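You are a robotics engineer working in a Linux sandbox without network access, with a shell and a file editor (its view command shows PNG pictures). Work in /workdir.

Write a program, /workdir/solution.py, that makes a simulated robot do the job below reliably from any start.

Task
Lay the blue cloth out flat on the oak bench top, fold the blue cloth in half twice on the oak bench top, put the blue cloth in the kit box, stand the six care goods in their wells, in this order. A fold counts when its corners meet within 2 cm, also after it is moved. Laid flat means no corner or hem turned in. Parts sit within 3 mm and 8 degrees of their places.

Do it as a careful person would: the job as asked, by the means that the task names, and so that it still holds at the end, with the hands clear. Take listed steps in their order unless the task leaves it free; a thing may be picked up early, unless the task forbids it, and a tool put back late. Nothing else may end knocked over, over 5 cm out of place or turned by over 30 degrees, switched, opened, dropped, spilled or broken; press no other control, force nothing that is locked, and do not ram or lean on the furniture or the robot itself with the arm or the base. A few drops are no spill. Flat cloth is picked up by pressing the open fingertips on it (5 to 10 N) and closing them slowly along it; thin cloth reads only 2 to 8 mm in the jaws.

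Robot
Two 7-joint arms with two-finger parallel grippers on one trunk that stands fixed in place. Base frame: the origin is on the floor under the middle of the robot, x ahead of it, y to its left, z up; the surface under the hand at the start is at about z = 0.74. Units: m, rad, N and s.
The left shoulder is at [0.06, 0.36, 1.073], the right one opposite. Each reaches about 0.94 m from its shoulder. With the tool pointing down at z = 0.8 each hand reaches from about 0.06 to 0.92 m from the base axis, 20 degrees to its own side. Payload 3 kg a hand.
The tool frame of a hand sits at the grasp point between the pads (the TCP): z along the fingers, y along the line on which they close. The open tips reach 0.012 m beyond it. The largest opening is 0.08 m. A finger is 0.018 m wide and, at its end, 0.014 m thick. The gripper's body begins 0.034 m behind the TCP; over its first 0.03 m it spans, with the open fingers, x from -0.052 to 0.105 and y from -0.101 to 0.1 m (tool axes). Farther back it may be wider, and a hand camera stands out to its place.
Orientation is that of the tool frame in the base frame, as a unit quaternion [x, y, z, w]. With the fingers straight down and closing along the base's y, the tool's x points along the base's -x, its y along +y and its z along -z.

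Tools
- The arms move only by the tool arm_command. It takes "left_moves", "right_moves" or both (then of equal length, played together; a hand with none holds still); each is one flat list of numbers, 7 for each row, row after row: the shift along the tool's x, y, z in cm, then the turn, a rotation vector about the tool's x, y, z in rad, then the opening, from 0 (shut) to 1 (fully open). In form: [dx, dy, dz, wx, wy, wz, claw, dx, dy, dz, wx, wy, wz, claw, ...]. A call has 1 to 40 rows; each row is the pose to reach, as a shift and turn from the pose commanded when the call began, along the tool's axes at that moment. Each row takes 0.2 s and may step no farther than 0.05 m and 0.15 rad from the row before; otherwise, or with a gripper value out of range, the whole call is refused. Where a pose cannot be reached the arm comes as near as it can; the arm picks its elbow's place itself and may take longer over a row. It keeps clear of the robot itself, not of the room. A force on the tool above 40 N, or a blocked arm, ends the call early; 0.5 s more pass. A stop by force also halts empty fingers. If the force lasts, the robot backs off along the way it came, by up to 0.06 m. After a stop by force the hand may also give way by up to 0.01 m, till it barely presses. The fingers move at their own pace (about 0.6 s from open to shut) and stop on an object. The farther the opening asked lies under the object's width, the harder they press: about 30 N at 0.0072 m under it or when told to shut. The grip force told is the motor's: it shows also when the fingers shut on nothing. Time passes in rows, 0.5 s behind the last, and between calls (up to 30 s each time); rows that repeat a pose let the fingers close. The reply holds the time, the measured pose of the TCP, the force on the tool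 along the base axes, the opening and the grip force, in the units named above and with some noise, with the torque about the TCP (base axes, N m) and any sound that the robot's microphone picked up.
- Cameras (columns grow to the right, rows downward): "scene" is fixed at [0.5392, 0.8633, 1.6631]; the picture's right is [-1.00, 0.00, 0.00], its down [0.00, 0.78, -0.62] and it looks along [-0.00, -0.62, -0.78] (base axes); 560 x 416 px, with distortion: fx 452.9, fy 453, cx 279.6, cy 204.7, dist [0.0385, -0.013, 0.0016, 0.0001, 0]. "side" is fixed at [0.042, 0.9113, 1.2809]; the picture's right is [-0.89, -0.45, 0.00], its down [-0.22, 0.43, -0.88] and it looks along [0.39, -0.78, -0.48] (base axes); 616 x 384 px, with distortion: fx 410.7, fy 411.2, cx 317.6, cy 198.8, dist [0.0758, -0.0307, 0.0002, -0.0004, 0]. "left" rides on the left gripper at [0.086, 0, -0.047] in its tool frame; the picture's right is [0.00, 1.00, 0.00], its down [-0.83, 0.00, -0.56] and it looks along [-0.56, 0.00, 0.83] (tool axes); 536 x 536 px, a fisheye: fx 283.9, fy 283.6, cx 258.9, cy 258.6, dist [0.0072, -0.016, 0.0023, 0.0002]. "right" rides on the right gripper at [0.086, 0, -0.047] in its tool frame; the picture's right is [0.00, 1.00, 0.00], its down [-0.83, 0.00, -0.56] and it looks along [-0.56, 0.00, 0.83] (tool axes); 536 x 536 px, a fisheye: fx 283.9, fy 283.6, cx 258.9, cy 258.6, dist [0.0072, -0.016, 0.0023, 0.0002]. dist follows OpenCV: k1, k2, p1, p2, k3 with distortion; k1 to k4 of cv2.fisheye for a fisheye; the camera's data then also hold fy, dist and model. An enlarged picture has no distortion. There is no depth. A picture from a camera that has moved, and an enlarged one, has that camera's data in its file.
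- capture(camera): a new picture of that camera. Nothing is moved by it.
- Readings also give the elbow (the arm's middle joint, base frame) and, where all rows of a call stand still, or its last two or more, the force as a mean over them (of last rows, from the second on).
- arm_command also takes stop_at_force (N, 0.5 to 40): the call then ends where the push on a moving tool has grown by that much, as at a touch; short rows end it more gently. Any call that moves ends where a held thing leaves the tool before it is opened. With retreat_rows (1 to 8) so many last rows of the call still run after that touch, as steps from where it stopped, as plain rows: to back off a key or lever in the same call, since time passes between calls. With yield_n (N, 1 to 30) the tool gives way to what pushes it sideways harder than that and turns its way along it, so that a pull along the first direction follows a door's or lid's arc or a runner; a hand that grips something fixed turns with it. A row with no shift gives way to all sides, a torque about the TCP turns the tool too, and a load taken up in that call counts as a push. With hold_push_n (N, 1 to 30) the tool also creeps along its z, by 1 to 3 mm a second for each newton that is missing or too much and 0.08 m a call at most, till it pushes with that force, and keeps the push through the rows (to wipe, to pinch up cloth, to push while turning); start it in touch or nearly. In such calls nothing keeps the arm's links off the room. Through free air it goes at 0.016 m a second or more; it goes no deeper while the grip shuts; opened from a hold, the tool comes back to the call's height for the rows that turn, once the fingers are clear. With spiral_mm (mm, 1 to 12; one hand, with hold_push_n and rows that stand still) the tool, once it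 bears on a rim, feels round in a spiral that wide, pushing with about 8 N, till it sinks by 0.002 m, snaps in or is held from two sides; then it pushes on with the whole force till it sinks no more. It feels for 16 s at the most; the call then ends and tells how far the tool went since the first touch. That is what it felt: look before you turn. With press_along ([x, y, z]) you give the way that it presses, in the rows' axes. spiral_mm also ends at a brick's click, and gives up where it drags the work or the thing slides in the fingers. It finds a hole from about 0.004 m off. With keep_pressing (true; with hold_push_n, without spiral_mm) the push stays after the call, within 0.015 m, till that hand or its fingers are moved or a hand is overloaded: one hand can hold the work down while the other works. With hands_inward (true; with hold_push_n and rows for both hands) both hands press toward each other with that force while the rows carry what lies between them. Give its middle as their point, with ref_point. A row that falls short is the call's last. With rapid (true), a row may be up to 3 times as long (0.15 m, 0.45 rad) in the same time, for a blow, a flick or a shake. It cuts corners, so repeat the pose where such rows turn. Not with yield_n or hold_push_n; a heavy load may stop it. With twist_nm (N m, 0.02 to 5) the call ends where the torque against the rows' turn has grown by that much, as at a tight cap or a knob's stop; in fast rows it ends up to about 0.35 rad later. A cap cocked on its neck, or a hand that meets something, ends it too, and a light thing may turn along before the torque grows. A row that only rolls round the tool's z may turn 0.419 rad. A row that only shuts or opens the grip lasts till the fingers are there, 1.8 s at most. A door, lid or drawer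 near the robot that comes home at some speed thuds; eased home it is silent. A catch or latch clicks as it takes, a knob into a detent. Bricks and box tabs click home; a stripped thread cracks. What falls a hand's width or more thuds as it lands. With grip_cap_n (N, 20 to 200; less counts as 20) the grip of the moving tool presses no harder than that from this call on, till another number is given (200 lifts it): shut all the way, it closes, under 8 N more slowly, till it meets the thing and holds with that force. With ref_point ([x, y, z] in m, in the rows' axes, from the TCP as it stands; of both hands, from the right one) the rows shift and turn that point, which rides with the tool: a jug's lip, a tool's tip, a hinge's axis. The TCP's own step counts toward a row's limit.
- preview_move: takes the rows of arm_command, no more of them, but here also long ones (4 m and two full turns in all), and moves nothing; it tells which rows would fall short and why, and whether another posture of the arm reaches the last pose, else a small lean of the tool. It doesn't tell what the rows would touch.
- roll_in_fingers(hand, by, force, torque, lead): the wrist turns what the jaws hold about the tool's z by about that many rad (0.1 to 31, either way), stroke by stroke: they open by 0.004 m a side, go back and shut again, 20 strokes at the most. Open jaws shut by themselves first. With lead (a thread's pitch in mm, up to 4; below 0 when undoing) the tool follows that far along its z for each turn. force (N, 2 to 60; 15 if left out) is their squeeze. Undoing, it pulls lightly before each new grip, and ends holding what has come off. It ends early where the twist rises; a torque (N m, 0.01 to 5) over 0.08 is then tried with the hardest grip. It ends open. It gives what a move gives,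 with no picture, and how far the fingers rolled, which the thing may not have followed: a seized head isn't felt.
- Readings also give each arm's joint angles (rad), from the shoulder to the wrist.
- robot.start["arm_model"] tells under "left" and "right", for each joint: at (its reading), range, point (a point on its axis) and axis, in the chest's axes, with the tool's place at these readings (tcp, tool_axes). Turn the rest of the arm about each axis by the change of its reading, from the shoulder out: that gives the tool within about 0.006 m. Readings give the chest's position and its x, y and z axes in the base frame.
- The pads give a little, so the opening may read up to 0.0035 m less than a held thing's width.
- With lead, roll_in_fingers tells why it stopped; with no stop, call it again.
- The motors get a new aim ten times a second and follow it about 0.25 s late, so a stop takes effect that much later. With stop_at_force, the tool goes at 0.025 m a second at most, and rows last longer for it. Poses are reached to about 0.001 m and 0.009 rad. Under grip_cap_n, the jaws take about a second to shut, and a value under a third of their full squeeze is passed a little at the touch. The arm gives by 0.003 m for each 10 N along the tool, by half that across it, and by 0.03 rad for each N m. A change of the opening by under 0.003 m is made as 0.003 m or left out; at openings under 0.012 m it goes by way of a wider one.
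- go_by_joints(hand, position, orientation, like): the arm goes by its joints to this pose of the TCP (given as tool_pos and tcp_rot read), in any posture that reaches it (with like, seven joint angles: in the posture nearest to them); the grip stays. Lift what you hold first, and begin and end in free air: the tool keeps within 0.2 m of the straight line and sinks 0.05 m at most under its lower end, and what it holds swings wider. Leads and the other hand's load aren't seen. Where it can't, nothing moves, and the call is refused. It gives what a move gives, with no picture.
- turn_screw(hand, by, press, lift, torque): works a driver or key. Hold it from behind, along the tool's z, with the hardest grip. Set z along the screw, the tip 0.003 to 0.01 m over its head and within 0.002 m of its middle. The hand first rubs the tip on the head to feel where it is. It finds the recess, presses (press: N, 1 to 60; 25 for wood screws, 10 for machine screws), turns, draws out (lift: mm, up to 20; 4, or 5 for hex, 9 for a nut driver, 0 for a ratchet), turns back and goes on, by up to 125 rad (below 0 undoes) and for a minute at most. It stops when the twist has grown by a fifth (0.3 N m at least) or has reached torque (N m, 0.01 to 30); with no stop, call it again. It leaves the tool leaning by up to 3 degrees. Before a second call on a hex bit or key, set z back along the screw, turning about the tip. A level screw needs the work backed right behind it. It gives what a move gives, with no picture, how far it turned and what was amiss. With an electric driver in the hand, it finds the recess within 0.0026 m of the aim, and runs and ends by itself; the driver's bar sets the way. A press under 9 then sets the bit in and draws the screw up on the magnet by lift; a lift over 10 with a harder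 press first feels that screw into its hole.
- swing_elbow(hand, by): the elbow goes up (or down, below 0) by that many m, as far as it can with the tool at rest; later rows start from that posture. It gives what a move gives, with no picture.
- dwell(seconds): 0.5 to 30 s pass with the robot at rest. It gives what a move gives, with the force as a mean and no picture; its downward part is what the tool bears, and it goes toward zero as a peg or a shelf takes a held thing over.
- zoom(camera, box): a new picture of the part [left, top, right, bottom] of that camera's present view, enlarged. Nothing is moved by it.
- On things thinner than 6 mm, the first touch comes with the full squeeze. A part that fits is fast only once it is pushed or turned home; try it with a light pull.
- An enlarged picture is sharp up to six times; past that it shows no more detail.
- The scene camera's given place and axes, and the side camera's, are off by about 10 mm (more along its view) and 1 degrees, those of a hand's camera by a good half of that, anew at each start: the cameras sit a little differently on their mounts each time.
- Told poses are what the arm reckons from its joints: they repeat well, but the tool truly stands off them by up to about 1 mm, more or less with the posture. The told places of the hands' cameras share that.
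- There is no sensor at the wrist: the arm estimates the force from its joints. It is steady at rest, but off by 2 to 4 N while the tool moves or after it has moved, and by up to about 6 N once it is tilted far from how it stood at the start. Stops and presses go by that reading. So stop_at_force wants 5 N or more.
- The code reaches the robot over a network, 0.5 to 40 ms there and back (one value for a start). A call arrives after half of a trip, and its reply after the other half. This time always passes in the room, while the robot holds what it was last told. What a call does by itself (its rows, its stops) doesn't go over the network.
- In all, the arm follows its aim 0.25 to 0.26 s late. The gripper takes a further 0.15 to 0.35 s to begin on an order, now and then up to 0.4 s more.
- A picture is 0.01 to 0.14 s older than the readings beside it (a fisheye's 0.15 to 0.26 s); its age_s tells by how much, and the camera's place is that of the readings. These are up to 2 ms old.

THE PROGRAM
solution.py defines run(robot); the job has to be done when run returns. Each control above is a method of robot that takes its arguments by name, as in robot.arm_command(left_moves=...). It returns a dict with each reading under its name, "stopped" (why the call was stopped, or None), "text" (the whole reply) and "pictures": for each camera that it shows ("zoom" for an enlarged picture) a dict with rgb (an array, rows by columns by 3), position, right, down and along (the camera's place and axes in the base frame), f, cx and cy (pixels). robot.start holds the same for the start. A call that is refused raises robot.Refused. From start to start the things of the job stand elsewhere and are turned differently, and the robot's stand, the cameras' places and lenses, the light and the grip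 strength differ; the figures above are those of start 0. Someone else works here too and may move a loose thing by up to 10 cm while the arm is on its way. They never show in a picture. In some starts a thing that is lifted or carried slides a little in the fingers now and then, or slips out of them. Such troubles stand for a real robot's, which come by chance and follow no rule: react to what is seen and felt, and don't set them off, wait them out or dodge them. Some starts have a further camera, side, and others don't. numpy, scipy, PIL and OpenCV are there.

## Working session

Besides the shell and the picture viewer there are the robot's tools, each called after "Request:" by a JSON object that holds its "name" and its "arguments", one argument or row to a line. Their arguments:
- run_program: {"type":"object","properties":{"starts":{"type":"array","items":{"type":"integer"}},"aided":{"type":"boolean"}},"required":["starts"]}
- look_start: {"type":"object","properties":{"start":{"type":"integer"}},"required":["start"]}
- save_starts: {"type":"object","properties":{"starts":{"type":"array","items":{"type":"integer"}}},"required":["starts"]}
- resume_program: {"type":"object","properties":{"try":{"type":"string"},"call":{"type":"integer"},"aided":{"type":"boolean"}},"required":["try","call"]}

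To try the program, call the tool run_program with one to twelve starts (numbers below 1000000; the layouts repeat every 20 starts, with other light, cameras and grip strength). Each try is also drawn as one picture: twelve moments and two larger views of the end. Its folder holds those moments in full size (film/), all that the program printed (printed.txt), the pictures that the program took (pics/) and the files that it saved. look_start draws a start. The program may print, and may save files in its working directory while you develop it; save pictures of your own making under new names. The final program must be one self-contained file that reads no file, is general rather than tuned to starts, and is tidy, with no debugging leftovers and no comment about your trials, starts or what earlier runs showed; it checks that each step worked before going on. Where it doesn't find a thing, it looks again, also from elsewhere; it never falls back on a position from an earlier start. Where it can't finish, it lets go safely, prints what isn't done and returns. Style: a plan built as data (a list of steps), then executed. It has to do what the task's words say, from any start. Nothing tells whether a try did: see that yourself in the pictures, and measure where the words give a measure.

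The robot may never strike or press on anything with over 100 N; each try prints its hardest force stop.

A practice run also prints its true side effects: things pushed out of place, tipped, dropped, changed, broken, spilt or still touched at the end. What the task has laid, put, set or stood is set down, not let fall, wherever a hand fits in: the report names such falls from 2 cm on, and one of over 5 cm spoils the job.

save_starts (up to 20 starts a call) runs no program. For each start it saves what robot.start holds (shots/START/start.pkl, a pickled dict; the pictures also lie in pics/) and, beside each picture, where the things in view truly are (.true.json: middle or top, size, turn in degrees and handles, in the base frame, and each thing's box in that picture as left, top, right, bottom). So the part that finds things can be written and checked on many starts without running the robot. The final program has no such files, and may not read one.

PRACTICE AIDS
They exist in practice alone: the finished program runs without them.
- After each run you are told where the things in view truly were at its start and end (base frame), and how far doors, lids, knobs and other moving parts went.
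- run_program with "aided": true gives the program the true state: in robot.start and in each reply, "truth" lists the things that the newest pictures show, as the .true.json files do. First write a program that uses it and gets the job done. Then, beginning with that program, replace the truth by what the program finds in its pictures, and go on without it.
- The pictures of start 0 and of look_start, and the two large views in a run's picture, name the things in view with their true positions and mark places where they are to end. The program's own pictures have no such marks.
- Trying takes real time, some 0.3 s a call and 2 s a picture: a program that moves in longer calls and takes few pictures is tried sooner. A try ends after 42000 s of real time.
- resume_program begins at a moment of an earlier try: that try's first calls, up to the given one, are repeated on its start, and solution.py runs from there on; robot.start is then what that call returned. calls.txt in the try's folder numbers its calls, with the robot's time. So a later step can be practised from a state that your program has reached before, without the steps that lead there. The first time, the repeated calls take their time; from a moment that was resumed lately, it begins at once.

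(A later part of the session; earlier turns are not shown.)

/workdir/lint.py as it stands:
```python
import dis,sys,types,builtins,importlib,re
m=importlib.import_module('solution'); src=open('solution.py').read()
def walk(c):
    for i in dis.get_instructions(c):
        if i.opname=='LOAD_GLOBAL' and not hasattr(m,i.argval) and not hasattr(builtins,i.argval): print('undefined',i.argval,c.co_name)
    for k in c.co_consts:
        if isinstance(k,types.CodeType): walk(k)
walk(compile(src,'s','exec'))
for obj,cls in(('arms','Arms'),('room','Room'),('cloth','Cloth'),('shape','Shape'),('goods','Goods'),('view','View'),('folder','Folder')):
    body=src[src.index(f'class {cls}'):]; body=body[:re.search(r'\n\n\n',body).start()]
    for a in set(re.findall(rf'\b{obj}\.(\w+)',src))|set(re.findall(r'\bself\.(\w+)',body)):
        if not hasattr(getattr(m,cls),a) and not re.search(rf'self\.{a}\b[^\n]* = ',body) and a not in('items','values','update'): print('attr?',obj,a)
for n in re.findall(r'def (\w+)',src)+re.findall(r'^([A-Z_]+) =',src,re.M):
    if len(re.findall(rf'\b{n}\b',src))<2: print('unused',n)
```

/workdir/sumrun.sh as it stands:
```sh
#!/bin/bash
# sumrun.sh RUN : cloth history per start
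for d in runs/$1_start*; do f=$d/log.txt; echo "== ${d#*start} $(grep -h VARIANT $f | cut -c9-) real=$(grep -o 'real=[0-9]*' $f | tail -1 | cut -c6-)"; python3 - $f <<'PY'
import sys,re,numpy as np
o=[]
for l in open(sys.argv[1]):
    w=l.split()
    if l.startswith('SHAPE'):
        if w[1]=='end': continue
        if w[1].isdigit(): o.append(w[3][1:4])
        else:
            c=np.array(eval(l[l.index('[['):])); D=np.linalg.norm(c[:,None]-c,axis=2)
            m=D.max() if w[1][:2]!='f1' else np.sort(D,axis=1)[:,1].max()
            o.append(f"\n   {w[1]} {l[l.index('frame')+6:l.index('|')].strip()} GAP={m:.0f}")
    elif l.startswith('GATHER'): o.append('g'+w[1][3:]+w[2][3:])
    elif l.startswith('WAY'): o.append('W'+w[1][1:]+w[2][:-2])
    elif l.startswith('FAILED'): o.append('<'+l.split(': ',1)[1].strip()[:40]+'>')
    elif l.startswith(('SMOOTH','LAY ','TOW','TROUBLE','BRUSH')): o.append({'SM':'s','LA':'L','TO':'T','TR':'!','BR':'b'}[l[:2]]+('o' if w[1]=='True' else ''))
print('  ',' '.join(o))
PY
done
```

Request:
{"name": "run_program", "arguments": {
  "starts": [152,153,154,155,156,157,158,159,160,163,165,168],
  "aided": true
}}

```text
start 152: the program ran to its end; ended at 1120 s after 496 calls; force stops 0; side effects: none; picture: runs/110_start152/film.png
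truly, at the start (base frame, m): blue cloth middle [0.696, 0.382, 0.759], its own corners [[0.611, 0.443, 0.751], [0.672, 0.391, 0.741], [0.667, 0.324, 0.753], [0.773, 0.479, 0.741]], 32% lying open; oak bench top top [0.79, 0.01, 0.74], turned -90.0 degrees; kit box top [0.7, -0.168, 0.744], turned -90.0 degrees; teal wash bottle middle [0.643, 0.089, 0.775], turned 47.0 degrees; yellow wax stick middle [0.518, -0.219, 0.768], turned 27.0 degrees; pink polish jar middle [0.568, -0.428, 0.761], turned 144.0 degrees; red dusting brush middle [0.514, -0.387, 0.768], turned 4.0 degrees; green silk reel middle [0.552, -0.097, 0.763], turned 155.0 degrees; purple pearl vial middle [0.482, -0.304, 0.765], turned -70.0 degrees; navy kit box middle [0.7, -0.22, 0.753], turned -90.0 degrees
truly, at the end (base frame, m): blue cloth middle [0.673, 0.109, 0.745], its own corners [[0.732, -0.012, 0.741], [0.798, 0.217, 0.748], [0.548, 0.244, 0.748], [0.567, -0.011, 0.751]], 70% lying open; oak bench top top [0.79, 0.01, 0.74], turned -90.0 degrees; kit box top [0.7, -0.168, 0.744], turned -90.0 degrees; teal wash bottle middle [0.789, -0.46, 0.775], turned 2.0 degrees; yellow wax stick middle [0.518, -0.219, 0.768], turned 27.0 degrees; pink polish jar middle [0.568, -0.428, 0.761], turned 144.0 degrees; red dusting brush middle [0.514, -0.387, 0.768], turned 4.0 degrees; green silk reel middle [0.71, -0.441, 0.763], turned 120.0 degrees; purple pearl vial middle [0.482, -0.304, 0.765], turned -70.0 degrees; navy kit box middle [0.7, -0.22, 0.753], turned -90.0 degrees
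while spreading the cloth: the cloth is not in the fingers

start 153: the program ran to its end; ended at 1106 s after 485 calls; force stops 0; side effects: none; picture: runs/110_start153/film.png
truly, at the start (base frame, m): blue cloth middle [0.685, 0.319, 0.758], its own corners [[0.607, 0.379, 0.76], [0.66, 0.32, 0.741], [0.645, 0.234, 0.742], [0.757, 0.397, 0.742]], 29% lying open; oak bench top top [0.79, -0.04, 0.74], turned -90.0 degrees; kit box top [0.7, -0.218, 0.744], turned -90.0 degrees; teal wash bottle middle [0.534, -0.465, 0.775], turned 65.0 degrees; yellow wax stick middle [0.46, -0.355, 0.768], turned 57.0 degrees; pink polish jar middle [0.53, -0.217, 0.761], turned 150.0 degrees; red dusting brush middle [0.492, -0.405, 0.768], turned -17.0 degrees; green silk reel middle [0.546, -0.378, 0.763], turned -158.0 degrees; purple pearl vial middle [0.55, -0.116, 0.765], turned -31.0 degrees; navy kit box middle [0.7, -0.27, 0.753], turned -90.0 degrees
truly, at the end (base frame, m): blue cloth middle [0.687, 0.122, 0.743], its own corners [[0.728, -0.006, 0.746], [0.761, 0.245, 0.743], [0.568, 0.233, 0.748], [0.575, 0.009, 0.764]], 78% lying open; oak bench top top [0.79, -0.04, 0.74], turned -90.0 degrees; kit box top [0.704, -0.22, 0.744], turned -91.0 degrees; teal wash bottle middle [0.534, -0.465, 0.775], turned 65.0 degrees; yellow wax stick middle [0.46, -0.355, 0.768], turned 57.0 degrees; pink polish jar middle [0.53, -0.217, 0.761], turned 150.0 degrees; red dusting brush middle [0.492, -0.405, 0.768], turned -17.0 degrees; green silk reel middle [0.546, -0.378, 0.763], turned -158.0 degrees; purple pearl vial middle [0.653, -0.49, 0.765], turned -48.0 degrees; navy kit box middle [0.703, -0.272, 0.753], turned -91.0 degrees
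while spreading the cloth: the hands cannot both reach the cloth
while spreading the cloth: the cloth is not in the fingers
while spreading the cloth: the cloth is not in the fingers
while spreading the cloth: the cloth is not in the fingers

start 154: the program ran to its end; ended at 1462 s after 729 calls; force stops 0; side effects: none; picture: runs/110_start154/film.png
truly, at the start (base frame, m): blue cloth middle [0.588, 0.299, 0.759], its own corners [[0.49, 0.338, 0.746], [0.573, 0.29, 0.741], [0.641, 0.175, 0.773], [0.635, 0.4, 0.741]], 31% lying open; oak bench top top [0.69, -0.09, 0.74], turned -90.0 degrees; kit box top [0.6, -0.268, 0.744], turned -90.0 degrees; teal wash bottle middle [0.427, -0.377, 0.775], turned -166.0 degrees; yellow wax stick middle [0.442, -0.305, 0.768], turned 26.0 degrees; pink polish jar middle [0.447, -0.185, 0.761], turned -3.0 degrees; red dusting brush middle [0.449, -0.51, 0.768], turned 3.0 degrees; green silk reel middle [0.375, -0.416, 0.763], turned 30.0 degrees; purple pearl vial middle [0.505, -0.043, 0.765], turned 12.0 degrees; navy kit box middle [0.6, -0.32, 0.753], turned -90.0 degrees
truly, at the end (base frame, m): blue cloth middle [0.6, -0.262, 0.75], its own corners [[0.672, -0.189, 0.747], [0.667, -0.195, 0.757], [0.661, -0.195, 0.753], [0.656, -0.198, 0.753]], 25% lying open; oak bench top top [0.69, -0.09, 0.74], turned -90.0 degrees; kit box top [0.605, -0.268, 0.744], turned -90.0 degrees; teal wash bottle middle [0.669, -0.388, 0.779], turned -144.0 degrees; yellow wax stick middle [0.611, -0.388, 0.772], turned -21.0 degrees; pink polish jar middle [0.547, -0.388, 0.765], turned -31.0 degrees; red dusting brush middle [0.668, -0.441, 0.772], turned 18.0 degrees; green silk reel middle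 [0.61, -0.44, 0.767], turned -167.0 degrees; purple pearl vial middle [0.546, -0.44, 0.769], turned -31.0 degrees; navy kit box middle [0.605, -0.32, 0.753], turned -90.0 degrees
while spreading the cloth: stopped on the way: stopped in row 2 (right hand): the arm was blocked; the commanded pose is now the measured one
could not put the cloth in the kit box: the cloth has not stayed folded
could not fold the cloth in half: the halves do not lie on each other
could not slide the folded cloth to the kit box: the quarters do not lie on each other

start 155: the program ran to its end; ended at 3016 s after 1868 calls; force stops 0; side effects: none; picture: runs/110_start155/film.png
truly, at the start (base frame, m): blue cloth middle [0.677, 0.316, 0.76], its own corners [[0.601, 0.383, 0.754], [0.661, 0.314, 0.742], [0.638, 0.249, 0.754], [0.753, 0.364, 0.741]], 25% lying open; oak bench top top [0.79, -0.04, 0.74], turned -90.0 degrees; kit box top [0.7, -0.218, 0.744], turned -90.0 degrees; teal wash bottle middle [0.629, -0.538, 0.775], turned 134.0 degrees; yellow wax stick middle [0.567, -0.274, 0.768], turned 173.0 degrees; pink polish jar middle [0.503, -0.189, 0.761], turned -16.0 degrees; red dusting brush middle [0.473, -0.366, 0.768], turned 14.0 degrees; green silk reel middle [0.614, -0.08, 0.763], turned 30.0 degrees; purple pearl vial middle [0.569, -0.452, 0.765], turned 172.0 degrees; navy kit box middle [0.7, -0.27, 0.753], turned -90.0 degrees
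truly, at the end (base frame, m): blue cloth middle [0.608, -0.309, 0.773], its own corners [[0.593, -0.162, 0.741], [0.572, -0.268, 0.74], [0.608, -0.293, 0.799], [0.69, -0.353, 0.769]], 23% lying open; oak bench top top [0.79, -0.04, 0.74], turned -90.0 degrees; kit box top [0.7, -0.218, 0.744], turned -90.0 degrees; teal wash bottle middle [0.629, -0.538, 0.775], turned 134.0 degrees; yellow wax stick middle [0.565, -0.275, 0.769], turned 174.0 degrees; pink polish jar middle [0.503, -0.189, 0.761], turned -16.0 degrees; red dusting brush middle [0.473, -0.366, 0.768], turned 14.0 degrees; green silk reel middle [0.742, -0.491, 0.763], turned -30.0 degrees; purple pearl vial middle [0.569, -0.452, 0.765], turned 172.0 degrees; navy kit box middle [0.7, -0.27, 0.753], turned -90.0 degrees
ight hand cannot reach the cloth
while spreading the cloth: the right hand cannot reach the cloth
while spreading the cloth: the right hand cannot reach the cloth
while spreading the cloth: the right hand cannot reach the cloth
while spreading the cloth: the right hand cannot reach the cloth
while spreading the cloth: the right hand cannot reach the cloth
while spreading the cloth: the right hand cannot reach the cloth
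while spreading the cloth: the right hand cannot reach the cloth
while spreading the cloth: the right hand cannot reach the cloth
while spreading the cloth: the right hand cannot reach the cloth
while spreading the cloth: the right hand cannot reach the cloth
while spreading the cloth: the right hand cannot reach the cloth
while spreading the cloth: the right hand cannot reach the cloth
while spreading the cloth: the right hand cannot reach the cloth
while spreading the cloth: the right hand cannot reach the cloth
while spreading the cloth: the right hand cannot reach the cloth
while spreading the cloth: the right hand cannot reach the cloth
while spreading the cloth: the right hand cannot reach the cloth
while spreading the cloth: the right hand cannot reach the cloth
while spreading the cloth: the right hand cannot reach the cloth
while spreading the cloth: the right hand cannot reach the cloth
while spreading the cloth: the right hand cannot reach the cloth
while spreading the cloth: the right hand cannot reach the cloth
while spreading the cloth: the right hand cannot reach the cloth
while spreading the cloth: the right hand cannot reach the cloth
while spreading the cloth: the right hand cannot reach the cloth
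while spreading the cloth: the right hand cannot reach the cloth
while spreading the cloth: the right hand cannot reach the cloth
while spreading the cloth: the right hand cannot reach the cloth
while spreading the cloth: the right hand cannot reach the cloth
while spreading the cloth: the right hand cannot reach the cloth
while spreading the cloth: the right hand cannot reach the cloth
while spreading the cloth: the right hand cannot reach the cloth
while spreading the cloth: the right hand cannot reach the cloth
while spreading the cloth: the right hand cannot reach the cloth
while spreading the cloth: the right hand cannot reach the cloth
while spreading the cloth: the right hand cannot reach the cloth
while spreading the cloth: the right hand cannot reach the cloth
could not lay the cloth out flat: the cloth does not lie flat

start 156: the program ran to its end; ended at 1366 s after 684 calls; force stops 1, the hardest at 40 N; side effects: none; picture: runs/110_start156/film.png
truly, at the start (base frame, m): blue cloth middle [0.58, 0.122, 0.759], its own corners [[0.49, 0.161, 0.746], [0.555, 0.113, 0.741], [0.558, 0.06, 0.741], [0.643, 0.226, 0.742]], 28% lying open; oak bench top top [0.64, -0.19, 0.74], turned -90.0 degrees; kit box top [0.55, -0.368, 0.744], turned -90.0 degrees; teal wash bottle middle [0.397, -0.269, 0.775], turned -92.0 degrees; yellow wax stick middle [0.33, -0.369, 0.768], turned 71.0 degrees; pink polish jar middle [0.39, -0.493, 0.761], turned 126.0 degrees; red dusting brush middle [0.488, -0.602, 0.768], turned -29.0 degrees; green silk reel middle [0.382, -0.63, 0.763], turned -2.0 degrees; purple pearl vial middle [0.423, -0.761, 0.765], turned -21.0 degrees; navy kit box middle [0.55, -0.42, 0.753], turned -90.0 degrees
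truly, at the end (base frame, m): blue cloth middle [0.561, -0.369, 0.748], its own corners [[0.624, -0.299, 0.754], [0.629, -0.301, 0.749], [0.624, -0.3, 0.748], [0.625, -0.297, 0.75]], 25% lying open; oak bench top top [0.64, -0.19, 0.74], turned -90.0 degrees; kit box top [0.553, -0.367, 0.744], turned -91.0 degrees; teal wash bottle middle [0.614, -0.488, 0.779], turned -144.0 degrees; yellow wax stick middle [0.555, -0.487, 0.772], turned 55.0 degrees; pink polish jar middle [0.493, -0.486, 0.765], turned 134.0 degrees; red dusting brush middle [0.612, -0.54, 0.772], turned 37.0 degrees; green silk reel middle [0.555, -0.539, 0.767], turned -39.0 degrees; purple pearl vial middle [0.491, -0.538, 0.769], turned 73.0 degrees; navy kit box middle [0.552, -0.419, 0.753], turned -91.0 degrees; orange seed bead jar middle [0.92, 0.31, 0.782], turned -99.0 degrees
could not put the cloth in the kit box: the cloth has not stayed folded
could not fold the cloth in half: the halves do not lie on each other
while spreading the cloth: the cloth is not in the fingers
while spreading the cloth: the cloth is not in the fingers
could not stand the yellow wax stick in its well: stopped on the way: stopped in row 2 (right hand): the held thing left the tool; the commanded pose is now the measured one

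start 157: the program ran to its end; ended at 1178 s after 547 calls; force stops 3, the hardest at 72 N; side effects: none; picture: runs/110_start157/film.png
truly, at the start (base frame, m): blue cloth middle [0.541, 0.432, 0.757], its own corners [[0.441, 0.451, 0.766], [0.514, 0.42, 0.742], [0.547, 0.33, 0.755], [0.595, 0.526, 0.741]], 27% lying open; oak bench top top [0.64, 0.06, 0.74], turned -90.0 degrees; kit box top [0.55, -0.118, 0.744], turned -90.0 degrees; teal wash bottle middle [0.382, -0.184, 0.775], turned -36.0 degrees; yellow wax stick middle [0.518, -0.381, 0.768], turned 64.0 degrees; pink polish jar middle [0.429, 0.098, 0.761], turned 82.0 degrees; red dusting brush middle [0.475, -0.379, 0.768], turned -8.0 degrees; green silk reel middle [0.386, -0.44, 0.763], turned -28.0 degrees; purple pearl vial middle [0.439, -0.375, 0.765], turned 109.0 degrees; navy kit box middle [0.55, -0.17, 0.753], turned -90.0 degrees
truly, at the end (base frame, m): blue cloth middle [0.534, 0.157, 0.743], its own corners [[0.661, 0.022, 0.741], [0.407, 0.043, 0.761], [0.405, 0.312, 0.746], [0.658, 0.242, 0.745]], 85% lying open; oak bench top top [0.64, 0.06, 0.74], turned -90.0 degrees; kit box top [0.55, -0.118, 0.744], turned -90.0 degrees; teal wash bottle middle [0.382, -0.184, 0.775], turned -36.0 degrees; yellow wax stick middle [0.518, -0.381, 0.768], turned 64.0 degrees; pink polish jar middle [0.625, -0.389, 0.761], turned 28.0 degrees; red dusting brush middle [0.475, -0.379, 0.768], turned -8.0 degrees; green silk reel middle [0.386, -0.44, 0.763], turned -28.0 degrees; purple pearl vial middle [0.439, -0.375, 0.765], turned 109.0 degrees; navy kit box middle [0.55, -0.17, 0.753], turned -90.0 degrees; purple seed bead jar middle [0.925, 0.38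, 0.782], turned -81.0 degrees
while spreading the cloth: the cloth is not in the fingers
while spreading the cloth: the cloth is not in the fingers
while spreading the cloth: stopped on the way: stopped in row 17 (left hand): the arm was blocked (arm near the other arm); the commanded pose is now the measured one
could not slide the cloth's end over the bench's edge: stopped on the way: stopped in row 3 (left hand): the force on the tool passed its limit at 56 N (the readings are from after the stop); the commanded pose is now the measured one
while spreading the cloth: the cloth is not in the fingers
while spreading the cloth: the cloth is not in the fingers
could not fold the cloth in half: the halves do not lie on each other
while spreading the cloth: the cloth is not in the fingers

start 158: the program ran to its end; ended at 521 s after 308 calls; force stops 1, the hardest at 40 N; side effects: none; picture: runs/110_start158/film.png
truly, at the start (base frame, m): blue cloth middle [0.644, 0.336, 0.758], its own corners [[0.549, 0.361, 0.762], [0.623, 0.332, 0.741], [0.617, 0.275, 0.755], [0.681, 0.449, 0.741]], 29% lying open; oak bench top top [0.69, 0.01, 0.74], turned -90.0 degrees; kit box top [0.6, -0.168, 0.744], turned -90.0 degrees; teal wash bottle middle [0.533, -0.497, 0.775], turned 136.0 degrees; yellow wax stick middle [0.396, -0.26, 0.768], turned -74.0 degrees; pink polish jar middle [0.565, -0.009, 0.761], turned -105.0 degrees; red dusting brush middle [0.408, -0.408, 0.768], turned -8.0 degrees; green silk reel middle [0.446, -0.416, 0.763], turned 88.0 degrees; purple pearl vial middle [0.474, -0.211, 0.765], turned 117.0 degrees; navy kit box middle [0.6, -0.22, 0.753], turned -90.0 degrees
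truly, at the end (base frame, m): blue cloth middle [0.61, -0.167, 0.748], its own corners [[0.669, -0.113, 0.76], [0.673, -0.099, 0.747], [0.682, -0.097, 0.747], [0.682, -0.099, 0.745]], 26% lying open; oak bench top top [0.69, 0.01, 0.74], turned -90.0 degrees; kit box top [0.599, -0.167, 0.744], turned -90.0 degrees; teal wash bottle middle [0.663, -0.287, 0.779], turned -133.0 degrees; yellow wax stick middle [0.604, -0.287, 0.772], turned -84.0 degrees; pink polish jar middle [0.541, -0.286, 0.765], turned -147.0 degrees; red dusting brush middle [0.662, -0.339, 0.772], turned -2.0 degrees; green silk reel middle [0.604, -0.339, 0.767], turned 168.0 degrees; purple pearl vial middle [0.539, -0.338, 0.769], turned 101.0 degrees; navy kit box middle [0.599, -0.219, 0.753], turned -90.0 degrees

start 159: the program ran to its end; ended at 1330 s after 634 calls; force stops 2, the hardest at 54 N; side effects: none; picture: runs/110_start159/film.png
truly, at the start (base frame, m): blue cloth middle [0.611, 0.202, 0.758], its own corners [[0.538, 0.257, 0.745], [0.604, 0.197, 0.741], [0.569, 0.162, 0.75], [0.68, 0.276, 0.741]], 25% lying open; oak bench top top [0.64, -0.09, 0.74], turned -90.0 degrees; kit box top [0.55, -0.268, 0.744], turned -90.0 degrees; teal wash bottle middle [0.343, -0.332, 0.775], turned 171.0 degrees; yellow wax stick middle [0.415, -0.397, 0.768], turned -124.0 degrees; pink polish jar middle [0.356, -0.255, 0.761], turned 15.0 degrees; red dusting brush middle [0.393, -0.468, 0.768], turned 23.0 degrees; green silk reel middle [0.34, -0.553, 0.763], turned 96.0 degrees; purple pearl vial middle [0.439, -0.517, 0.765], turned -50.0 degrees; navy kit box middle [0.55, -0.32, 0.753], turned -90.0 degrees; purple seed bead jar middle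 [0.925, 0.23, 0.782], turned -81.0 degrees
truly, at the end (base frame, m): blue cloth middle [0.548, -0.26, 0.75], its own corners [[0.612, -0.183, 0.748], [0.598, -0.191, 0.755], [0.609, -0.186, 0.752], [0.608, -0.186, 0.751]], 24% lying open; oak bench top top [0.64, -0.09, 0.74], turned -90.0 degrees; kit box top [0.55, -0.268, 0.744], turned -90.0 degrees; teal wash bottle middle [0.343, -0.332, 0.775], turned 171.0 degrees; yellow wax stick middle [0.415, -0.397, 0.768], turned -124.0 degrees; pink polish jar middle [0.356, -0.255, 0.761], turned 15.0 degrees; red dusting brush middle [0.393, -0.468, 0.768], turned 23.0 degrees; green silk reel middle [0.34, -0.553, 0.763], turned 96.0 degrees; purple pearl vial middle [0.439, -0.517, 0.765], turned -50.0 degrees; navy kit box middle [0.55, -0.32, 0.753], turned -90.0 degrees; orange seed bead jar middle [0.92, 0.41, 0.782], turned -99.0 degrees; green seed bead jar middle [0.935, 0.32, 0.782], turned -90.0 degrees
while spreading the cloth: the cloth is not in the fingers
while spreading the cloth: the cloth is not in the fingers
while spreading the cloth: the left hand fell short
while spreading the cloth: stopped on the way: stopped in row 2 (right hand): the arm was blocked; the commanded pose is now the measured one
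could not put the cloth in the kit box: the cloth has not stayed folded

start 160: the program ran to its end; ended at 1222 s after 567 calls; force stops 2, the hardest at 76 N; side effects: none; picture: runs/110_start160/film.png
truly, at the start (base frame, m): blue cloth middle [0.616, 0.327, 0.76], its own corners [[0.531, 0.369, 0.746], [0.606, 0.312, 0.741], [0.586, 0.267, 0.743], [0.659, 0.414, 0.741]], 24% lying open; oak bench top top [0.69, -0.04, 0.74], turned -90.0 degrees; kit box top [0.6, -0.218, 0.744], turned -90.0 degrees; teal wash bottle middle [0.465, -0.134, 0.775], turned -50.0 degrees; yellow wax stick middle [0.522, -0.01, 0.768], turned 143.0 degrees; pink polish jar middle [0.406, -0.254, 0.761], turned -122.0 degrees; red dusting brush middle [0.379, -0.425, 0.768], turned 6.0 degrees; green silk reel middle [0.481, -0.507, 0.763], turned 149.0 degrees; purple pearl vial middle [0.374, -0.196, 0.765], turned 101.0 degrees; navy kit box middle [0.6, -0.27, 0.753], turned -90.0 degrees
truly, at the end (base frame, m): blue cloth middle [0.469, 0.119, 0.747], its own corners [[0.421, -0.051, 0.748], [0.604, 0.107, 0.752], [0.514, 0.112, 0.745], [0.539, 0.159, 0.761]], 38% lying open; oak bench top top [0.69, -0.04, 0.74], turned -90.0 degrees; kit box top [0.62, -0.214, 0.744], turned -95.0 degrees; teal wash bottle middle [0.76, -0.378, 0.775], turned -81.0 degrees; yellow wax stick middle [0.528, -0.479, 0.75], turned 84.0 degrees; pink polish jar middle [0.406, -0.254, 0.761], turned -122.0 degrees; red dusting brush middle [0.379, -0.425, 0.768], turned 6.0 degrees; green silk reel middle [0.481, -0.507, 0.763], turned 149.0 degrees; purple pearl vial middle [0.374, -0.196, 0.765], turned 101.0 degrees; navy kit box middle [0.615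, -0.266, 0.753], turned -95.0 degrees
could not get the yellow wax stick out of the cloth's way: stopped on the way: stopped in row 3 (right hand): the held thing left the tool; the commanded pose is now the measured one
could not put the cloth in the kit box: the cloth has not stayed folded
while spreading the cloth: the cloth is not in the fingers
while spreading the cloth: the cloth is not in the fingers

start 163: the program ran to its end; ended at 1295 s after 611 calls; force stops 0; side effects: none; picture: runs/110_start163/film.png
truly, at the start (base frame, m): blue cloth middle [0.567, 0.358, 0.76], its own corners [[0.463, 0.354, 0.749], [0.539, 0.319, 0.743], [0.6, 0.264, 0.757], [0.611, 0.438, 0.741]], 25% lying open; oak bench top top [0.69, 0.01, 0.74], turned -90.0 degrees; kit box top [0.6, -0.168, 0.744], turned -90.0 degrees; teal wash bottle middle [0.383, -0.354, 0.775], turned 135.0 degrees; yellow wax stick middle [0.533, -0.441, 0.768], turned 7.0 degrees; pink polish jar middle [0.516, 0.053, 0.761], turned -88.0 degrees; red dusting brush middle [0.371, -0.238, 0.768], turned -4.0 degrees; green silk reel middle [0.455, -0.263, 0.763], turned 111.0 degrees; purple pearl vial middle [0.404, -0.305, 0.765], turned -14.0 degrees; navy kit box middle [0.6, -0.22, 0.753], turned -90.0 degrees; purple seed bead jar middle [0.975, 0.33, 0.782], turned -81.0 degrees; green seed bead jar middle [0.985, 0.42, 0.782], turned -90.0 degrees
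truly, at the end (base frame, m): blue cloth middle [0.577, 0.101, 0.742], its own corners [[0.697, 0.255, 0.741], [0.665, -0.02, 0.742], [0.477, -0.05, 0.741], [0.421, 0.216, 0.741]], 87% lying open; oak bench top top [0.69, 0.01, 0.74], turned -90.0 degrees; kit box top [0.6, -0.168, 0.744], turned -90.0 degrees; teal wash bottle middle [0.383, -0.354, 0.775], turned 135.0 degrees; yellow wax stick middle [0.533, -0.441, 0.768], turned 7.0 degrees; pink polish jar middle [0.65, -0.442, 0.761], turned -138.0 degrees; red dusting brush middle [0.371, -0.238, 0.768], turned -4.0 degrees; green silk reel middle [0.455, -0.263, 0.763], turned 111.0 degrees; purple pearl vial middle [0.404, -0.305, 0.765], turned -14.0 degrees; navy kit box middle [0.6, -0.22, 0.753], turned -90.0 degrees
while spreading the cloth: stopped on the way: stopped in row 1 (left hand): the arm was blocked (arm near the other arm); the commanded pose is now the measured one
could not put the cloth in the kit box: the cloth is not inside the box
while spreading the cloth: the cloth is not in the fingers
while spreading the cloth: the hands cannot both reach the cloth

start 165: the program ran to its end; ended at 938 s after 493 calls; force stops 3, the hardest at 40 N; side effects: none; picture: runs/110_start165/film.png
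truly, at the start (base frame, m): blue cloth middle [0.547, 0.423, 0.757], its own corners [[0.471, 0.487, 0.746], [0.535, 0.417, 0.74], [0.527, 0.293, 0.741], [0.634, 0.504, 0.741]], 32% lying open; oak bench top top [0.64, 0.06, 0.74], turned -90.0 degrees; kit box top [0.55, -0.118, 0.744], turned -90.0 degrees; teal wash bottle middle [0.33, -0.33, 0.775], turned 81.0 degrees; yellow wax stick middle [0.417, -0.362, 0.768], turned 157.0 degrees; pink polish jar middle [0.388, -0.159, 0.761], turned -132.0 degrees; red dusting brush middle [0.49, -0.428, 0.768], turned 26.0 degrees; green silk reel middle [0.33, -0.229, 0.763], turned 24.0 degrees; purple pearl vial middle [0.412, 0.035, 0.765], turned -66.0 degrees; navy kit box middle [0.55, -0.17, 0.753], turned -90.0 degrees
truly, at the end (base frame, m): blue cloth middle [0.552, -0.107, 0.748], its own corners [[0.615, -0.038, 0.757], [0.618, -0.036, 0.747], [0.607, -0.034, 0.748], [0.608, -0.034, 0.745]], 26% lying open; oak bench top top [0.64, 0.06, 0.74], turned -90.0 degrees; kit box top [0.555, -0.124, 0.744], turned -92.0 degrees; teal wash bottle middle [0.614, -0.247, 0.779], turned 75.0 degrees; yellow wax stick middle [0.556, -0.245, 0.772], turned 157.0 degrees; pink polish jar middle [0.493, -0.241, 0.765], turned -163.0 degrees; red dusting brush middle [0.612, -0.299, 0.772], turned 75.0 degrees; green silk reel middle [0.554, -0.297, 0.767], turned 62.0 degrees; purple pearl vial middle [0.49, -0.294, 0.769], turned -106.0 degrees; navy kit box middle [0.553, -0.176, 0.753], turned -92.0 degrees; purple seed bead jar middle [0.925, 0.38, 0.782], turned -81.0 degrees
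could not fold the cloth in half again: the quarters do not lie on each other
could not have the cloth still folded in the box: the cloth is not inside the box
could not have the cloth still folded in the box: the cloth is not inside the box

start 168: the program ran to its end; ended at 647 s after 365 calls; force stops 0; side effects: none; picture: runs/110_start168/film.png
truly, at the start (base frame, m): blue cloth middle [0.451, 0.435, 0.758], its own corners [[0.351, 0.44, 0.751], [0.434, 0.422, 0.741], [0.473, 0.364, 0.755], [0.446, 0.542, 0.741]], 29% lying open; oak bench top top [0.54, 0.06, 0.74], turned -90.0 degrees; kit box top [0.45, -0.118, 0.744], turned -90.0 degrees; teal wash bottle middle [0.269, 0.069, 0.775], turned 47.0 degrees; yellow wax stick middle [0.306, -0.005, 0.768], turned -146.0 degrees; pink polish jar middle [0.29, -0.191, 0.761], turned 88.0 degrees; red dusting brush middle [0.396, -0.369, 0.768], turned 3.0 degrees; green silk reel middle [0.315, -0.313, 0.763], turned 177.0 degrees; purple pearl vial middle [0.255, -0.276, 0.765], turned 146.0 degrees; navy kit box middle [0.45, -0.17, 0.753], turned -90.0 degrees
truly, at the end (base frame, m): blue cloth middle [0.451, -0.11, 0.748], its own corners [[0.506, -0.046, 0.764], [0.514, -0.033, 0.746], [0.512, -0.034, 0.752], [0.503, -0.032, 0.756]], 26% lying open; oak bench top top [0.54, 0.06, 0.74], turned -90.0 degrees; kit box top [0.452, -0.117, 0.744], turned -91.0 degrees; teal wash bottle middle [0.514, -0.238, 0.779], turned 9.0 degrees; yellow wax stick middle [0.457, -0.238, 0.772], turned 130.0 degrees; pink polish jar middle [0.392, -0.236, 0.765], turned 48.0 degrees; red dusting brush middle [0.513, -0.291, 0.772], turned 13.0 degrees; green silk reel middle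 [0.455, -0.289, 0.767], turned -150.0 degrees; purple pearl vial middle [0.391, -0.289, 0.769], turned 157.0 degrees; navy kit box middle [0.451, -0.169, 0.753], turned -91.0 degrees; purple seed bead jar middle [0.825, 0.38, 0.782], turned -81.0 degrees; green seed bead jar middle [0.835, 0.47, 0.782], turned -90.0 degrees; orange seed bead jar middle [0.82, 0.56, 0.782], turned -99.0 degrees
could not have the cloth still folded in the box: the cloth is not inside the box
```

```bash
cd /workdir; ./sumrun.sh 110 | cut -c1-330
```

```text
== 152 limit=55 real=3386
   .31 T .31 L .47 L .65 L .46 L .45 L .73 L .80 b .87 Lo .77 b .79 L .85 L .81 L .79 L ! .75 L .48 To .39 L .46 L .71 L .73 L .87 L .84 L .87 L .83 L .79 L .77 L .78 L .77 L .78 L .75 To .36 L .51 L .72 L .62 L .70
== 153 limit=55 real=3319
   .27 L .62 L .90 b .91 Lo .69 L .80 b ! .80 b .85 L .93 b .95 Lo .68 b .68 To .30 L .90 b .93 Lo .61 L .68 L .77 b .80 Lo .72 L .39 To .35 L .52 L .55 L ! .47 L .66 L .39 L .49 L .50 L .46 To .30 L .52 L .36 L ! .42 L ! .40 L .59 L .82 b .92 b .93 b .93 Lo .71 b .78
== 154 limit=55 real=3516
   .30 L .76 L ! .77 L .89 s .68 L .80 L .86 s .86 L .90 s .95 b .96 Lo .74 b .81 L .97 s .98 s .99 W-1 
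   f1 [144 292] miss 4 GAP=8 
   f2 [146 146] miss 5 GAP=10 
   f3 [144 147] miss 4 GAP=9 
   box [145 152] miss 17 GAP=18 <the cloth has not stayed folded> .22 T .36 L .75 L .95 s .93 b .93 s .97 W-1 
   f1 [151 298] miss 13 GAP=25 <the halves do not lie on each other> .51 L .56 L .89 L .97 s .98 s .98 s .98 W1 
   f1 [143 295] miss 6 GAP=6 
   f2 [140 149] miss 10 GAP=13 
   f3 [145 148] miss 16 GAP=13 <the quarters do not lie on each other> .24 L .68 L .93 b .95 Lo .72 b .76 b .71 L .96 s .0 s .99 W-1 
   f1 [145 294] miss 9 GAP=6 
   f2 [147 148] miss 7 GAP=11 
   f3 [146 151] miss 8 GAP=10 
   box [147 150] miss 10 GAP=18 
   box [148 150] miss 8 GAP=18
== 155 limit=55 real=3258
   .25 T .22 L .22 ! .22 ! .22 ! .22 ! .22 ! .22 ! .22 ! .22 ! .22 ! .22 ! .22 ! .22 ! .22 ! .22 ! .22 ! .22 ! .22 ! .22 ! .22 ! .22 ! .22 ! .22 ! .22 ! .23 ! .22 ! .22 ! .22 ! .22 ! .23 ! .22 ! .22 ! .22 ! .22 ! .22 ! .22 ! .22 ! .22 ! .22 ! .22 ! .22 ! .22 ! .22 ! .22 ! .22 ! .22 ! .22 ! .22 ! .22 ! .22 ! .22 ! .22 ! .22 ! .22
== 156 limit=55 real=3416
   .28 L .81 L .83 b .84 L .94 s .96 s .00 W-1 
   f1 [146 293] miss 5 GAP=5 
   f2 [147 148] miss 7 GAP=10 
   f3 [147 148] miss 6 GAP=10 
   box [145 154] miss 15 GAP=11 <the cloth has not stayed folded> .25 T .24 L .28 L .37 L .32 L .44 L .91 s .00 s .00 W1 
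   f1 [145 297] miss 13 GAP=38 <the halves do not lie on each other> .53 L .50 L ! .46 L .51 L .80 L ! .76 L .93 s .88 s .94 b .95 L .90 b .97 b .98 Lo .79 b .83 b .83 L .99 b .0 b .99 s .00 s .99 s .00 W1 
   f1 [145 292] miss 8 GAP=13 
   f2 [147 149] miss 6 GAP=7 
   f3 [148 149] miss 5 GAP=7 
   box [150 150] miss 9 GAP=6 <stopped on the way: stopped in row 2 (ri> 
   box [149 151] miss 8 GAP=6
== 157 limit=55 real=3386
   .27 T .29 L .38 L ! .39 L .44 L .66 L .48 L ! .47 L ! .47 L .66 To .39 L .53 L .85 L .96 s .98 s .99 W-1 
   f1 [146 293] miss 5 GAP=7 <stopped on the way: stopped in row 3 (le> .50 L .44 L .55 L ! .51 L .59 L .62 L ! .56 To .24 L .41 L .79 L .96 b .98 s .98 s .99 s .98 s .98 W-1 
   f1 [153 296] miss 19 GAP=28 <the halves do not lie on each other> .50 L .49 L .52 L .59 L .52 L ! .48 L .81 L .80 L .87
== 158 limit=55 real=1147
   .28 T .27 L .43 L .68 L .91 s .97 s .97 W1 
   f1 [144 290] miss 6 GAP=5 
   f2 [144 145] miss 4 GAP=15 
   f3 [144 144] miss 5 GAP=14 
   box [145 151] miss 8 GAP=20 
   box [146 151] miss 9 GAP=21
== 159 limit=55 real=3471
   .24 L .52 L .58 L .85 b .86 b .86 Lo .75 b .77 b .77 L ! .70 L .75 L .95 s .98 s .98 s .98 s .98 L .97 s .97 s .98 s .98 s .98 L .9 s .88 L ! .82 L ! .82 L .82 L .90 s .83 L ! .85 L .89 s .93 s .87 s .91 s .88 b .89 L .93 s .96 b .96 To .37 L .46 L .73 L .87 L .82 L .86 s .88 L .83 b .85 L .77 L .81 L .88 b .90 s .89 s .98 W-
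   f1 [145 293] miss 5 GAP=8 
   f2 [146 146] miss 6 GAP=8 
   f3 [146 147] miss 5 GAP=9 
   box [145 146] miss 14 GAP=17 <the cloth has not stayed folded> .23
== 160 limit=55 real=3395
   <stopped on the way: stopped in row 3 (ri> .24 T .21 L .38 L .81 L .95 b .96 s .98 s .97 s .98 W-1 
   f1 [143 291] miss 15 GAP=15 
   f2 [145 151] miss 9 GAP=18 
   f3 [145 151] miss 9 GAP=17 
   box [147 160] miss 17 GAP=22 <the cloth has not stayed folded> .25 T .25 L .24 L .39 L ! .38 L .42 L .79 L .93 s .93 s .94 s .90 b .92 b .90 Lo .75 b .77 b .78 L ! .70 L .81 L .88 s .87 s .91 s .80 L .84 L .88 s .83 L .86 s .83 L .88 s .91 s .88 s .90 s .87 L .89 b .9 To .24 L .38
== 163 limit=55 real=3367
   .23 T .27 L .49 L ! .50 L .88 s .85 b .88 L .94 b .94 Lo .77 b .81 b .78 L .91 b .91 s .96 s .97 s .97 s .97 W1 
   f1 [143 292] miss 8 GAP=9 
   f2 [145 146] miss 5 GAP=21 
   f3 [144 145] miss 5 GAP=21 
   box [145 150] miss 18 GAP=27 <the cloth is not inside the box> .23 T .42 L ! .38 L .38 L .73 L .82 b .86 L .86 b .87 L .88 s .92 b .93 s .88 s .88 s .89 L .88 s .88 b .90 s .90 s .88 s .90 L .93 s .96 s .94 s .93 s .95 L .88 s .89 s ! .89 s .88 s .78 L .77 L .87 L .84 L .87
== 165 limit=55 real=2130
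   .31 L .46 L .79 L .95 b .96 s .94 s .96 s .97 s .97 L .97 s .99 s .99 W-1 
   f1 [145 293] miss 7 GAP=5 
   f2 [167 208] miss 68 GAP=185 <the quarters do not lie on each other> .30 T .36 L .47 L .93 b .94 Lo .78 b .86 L .95 s .98 s .98 W-1 
   f1 [144 292] miss 6 GAP=2 
   f2 [148 149] miss 8 GAP=15 
   f3 [147 148] miss 8 GAP=15 
   box [149 152] miss 9 GAP=13 
   box [148 151] miss 7 GAP=11 <the cloth is not inside the box> 
   box [148 151] miss 7 GAP=11 <the cloth is not inside the box>
== 168 limit=55 real=1350
   .28 L .71 L .91 b .91 b .91 Lo .73 b .75 L .94 s .98 s .98 W1 
   f1 [144 292] miss 5 GAP=6 
   f2 [146 150] miss 7 GAP=24 
   f3 [146 151] miss 7 GAP=24 
   box [146 146] miss 9 GAP=15 
   box [146 147] miss 9 GAP=15 <the cloth is not inside the box> 
   box [146 147] miss 9 GAP=15
```

```bash
cd /workdir && ls && wc -l src/*.py && cat build.sh && cat sumrun.sh && cat lg.sh && cat odd.sh
```

```text
build.sh
cam.py
dev
g_cloth_before_two.py
kin.py
lg.sh
lint.py
m1.txt
m2.txt
mock.py
mock2.py
mounts6.pkl
odd.sh
off.py
pics
queue.txt
r.sh
rr.sh
rs.sh
runs
sh2.py
sheet.py
shots
solution.py
src
src_037
src_053
src_060
src_065
src_077
src_100
src_old
start0
sumrun.sh
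sumstarts.py
t1.py
t10.py
t11.py
t12.py
t13.py
t14.py
t15.py
t16.py
t17.py
t18.py
t19.py
t2.py
t20.py
t21.py
t22.py
t23.py
t24.py
t25.py
t26.py
t27.py
t28.py
t29.py
t3.py
t30.py
t31.py
t32.py
t33.py
t34.py
t35.py
t36.py
t37.py
t38.py
t39.py
t39b.py
t4.py
t40.py
t41.py
t42.py
t43.py
t44.py
t45.py
t46.py
t47.py
t48.py
t49.py
t5.py
t50.py
t51.py
t52.py
t53.py
t54.py
t55.py
t56.py
t57.py
t58.py
t59.py
t6.py
t60.py
t61.py
t62.py
t63.py
t64.py
t65.py
t66.py
t7.py
t8.py
t9.py
v
   400 src/a_core.py
    63 src/b_bench.py
   220 src/c_find.py
   127 src/d_shape.py
   199 src/e_room.py
   331 src/f_goods.py
   543 src/g_cloth.py
    61 src/h_plan.py
  1944 total
#!/bin/sh
cd /workdir; F=""; for n in "$@"; do F="$F dev/$n.py"; done; cat src/[a-y]*.py dev/hooks.py $F > solution.py; python3 lint.py
#!/bin/bash
# sumrun.sh RUN : cloth history per start
for d in runs/$1_start*; do f=$d/log.txt; echo "== ${d#*start} $(grep -h VARIANT $f | cut -c9-) real=$(grep -o 'real=[0-9]*' $f | tail -1 | cut -c6-)"; python3 - $f <<'PY'
import sys,re,numpy as np
o=[]
for l in open(sys.argv[1]):
    w=l.split()
    if l.startswith('SHAPE'):
        if w[1]=='end': continue
        if w[1].isdigit(): o.append(w[3][1:4])
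        else:
            c=np.array(eval(l[l.index('[['):])); D=np.linalg.norm(c[:,None]-c,axis=2)
            m=D.max() if w[1][:2]!='f1' else np.sort(D,axis=1)[:,1].max()
            o.append(f"\n   {w[1]} {l[l.index('frame')+6:l.index('|')].strip()} GAP={m:.0f}")
    elif l.startswith('GATHER'): o.append('g'+w[1][3:]+w[2][3:])
    elif l.startswith('WAY'): o.append('W'+w[1][1:]+w[2][:-2])
    elif l.startswith('FAILED'): o.append('<'+l.split(': ',1)[1].strip()[:40]+'>')
    elif l.startswith(('SMOOTH','LAY ','TOW','TROUBLE','BRUSH')): o.append({'SM':'s','LA':'L','TO':'T','TR':'!','BR':'b'}[l[:2]]+('o' if w[1]=='True' else ''))
print('  ',' '.join(o))
PY
done
#!/bin/sh
# lg.sh RUN START : non-call lines of a log
grep -v '^#\|^left_\|^right_\|^left\|^righ' runs/$1_start$2/log.txt | sed 's/np.float64//g; s/Pose(.*yaw=(\(.\{5\}\).*lean_x=(\(.\{5\}\).*lean_y=(\(.\{5\}\).*gap[^)]*)/yaw \1 \2 \3/' | cut -c1-${3:-170}
#!/bin/sh
# odd.sh RUN : unusual stops
for f in runs/$1_start*/log.txt; do grep -h 'STOP\|^TEXT' $f | grep -v 'changed by as much\|thud\|click' | sed "s|^|$(echo $f | sed "s/.*start//; s/.log.txt//") |; s/ [eog]=[-0-9.]*//g; s/ q3=[-0-9.]*//g; s/real=[0-9]* clk=[0-9.]*//; s/; the commanded.*//; s/\(\.[0-9][0-9]\)[0-9]*/\1/g; s/ out of reach, approached as far as the arm can//" | cut -c1-${2:-260}; done
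```

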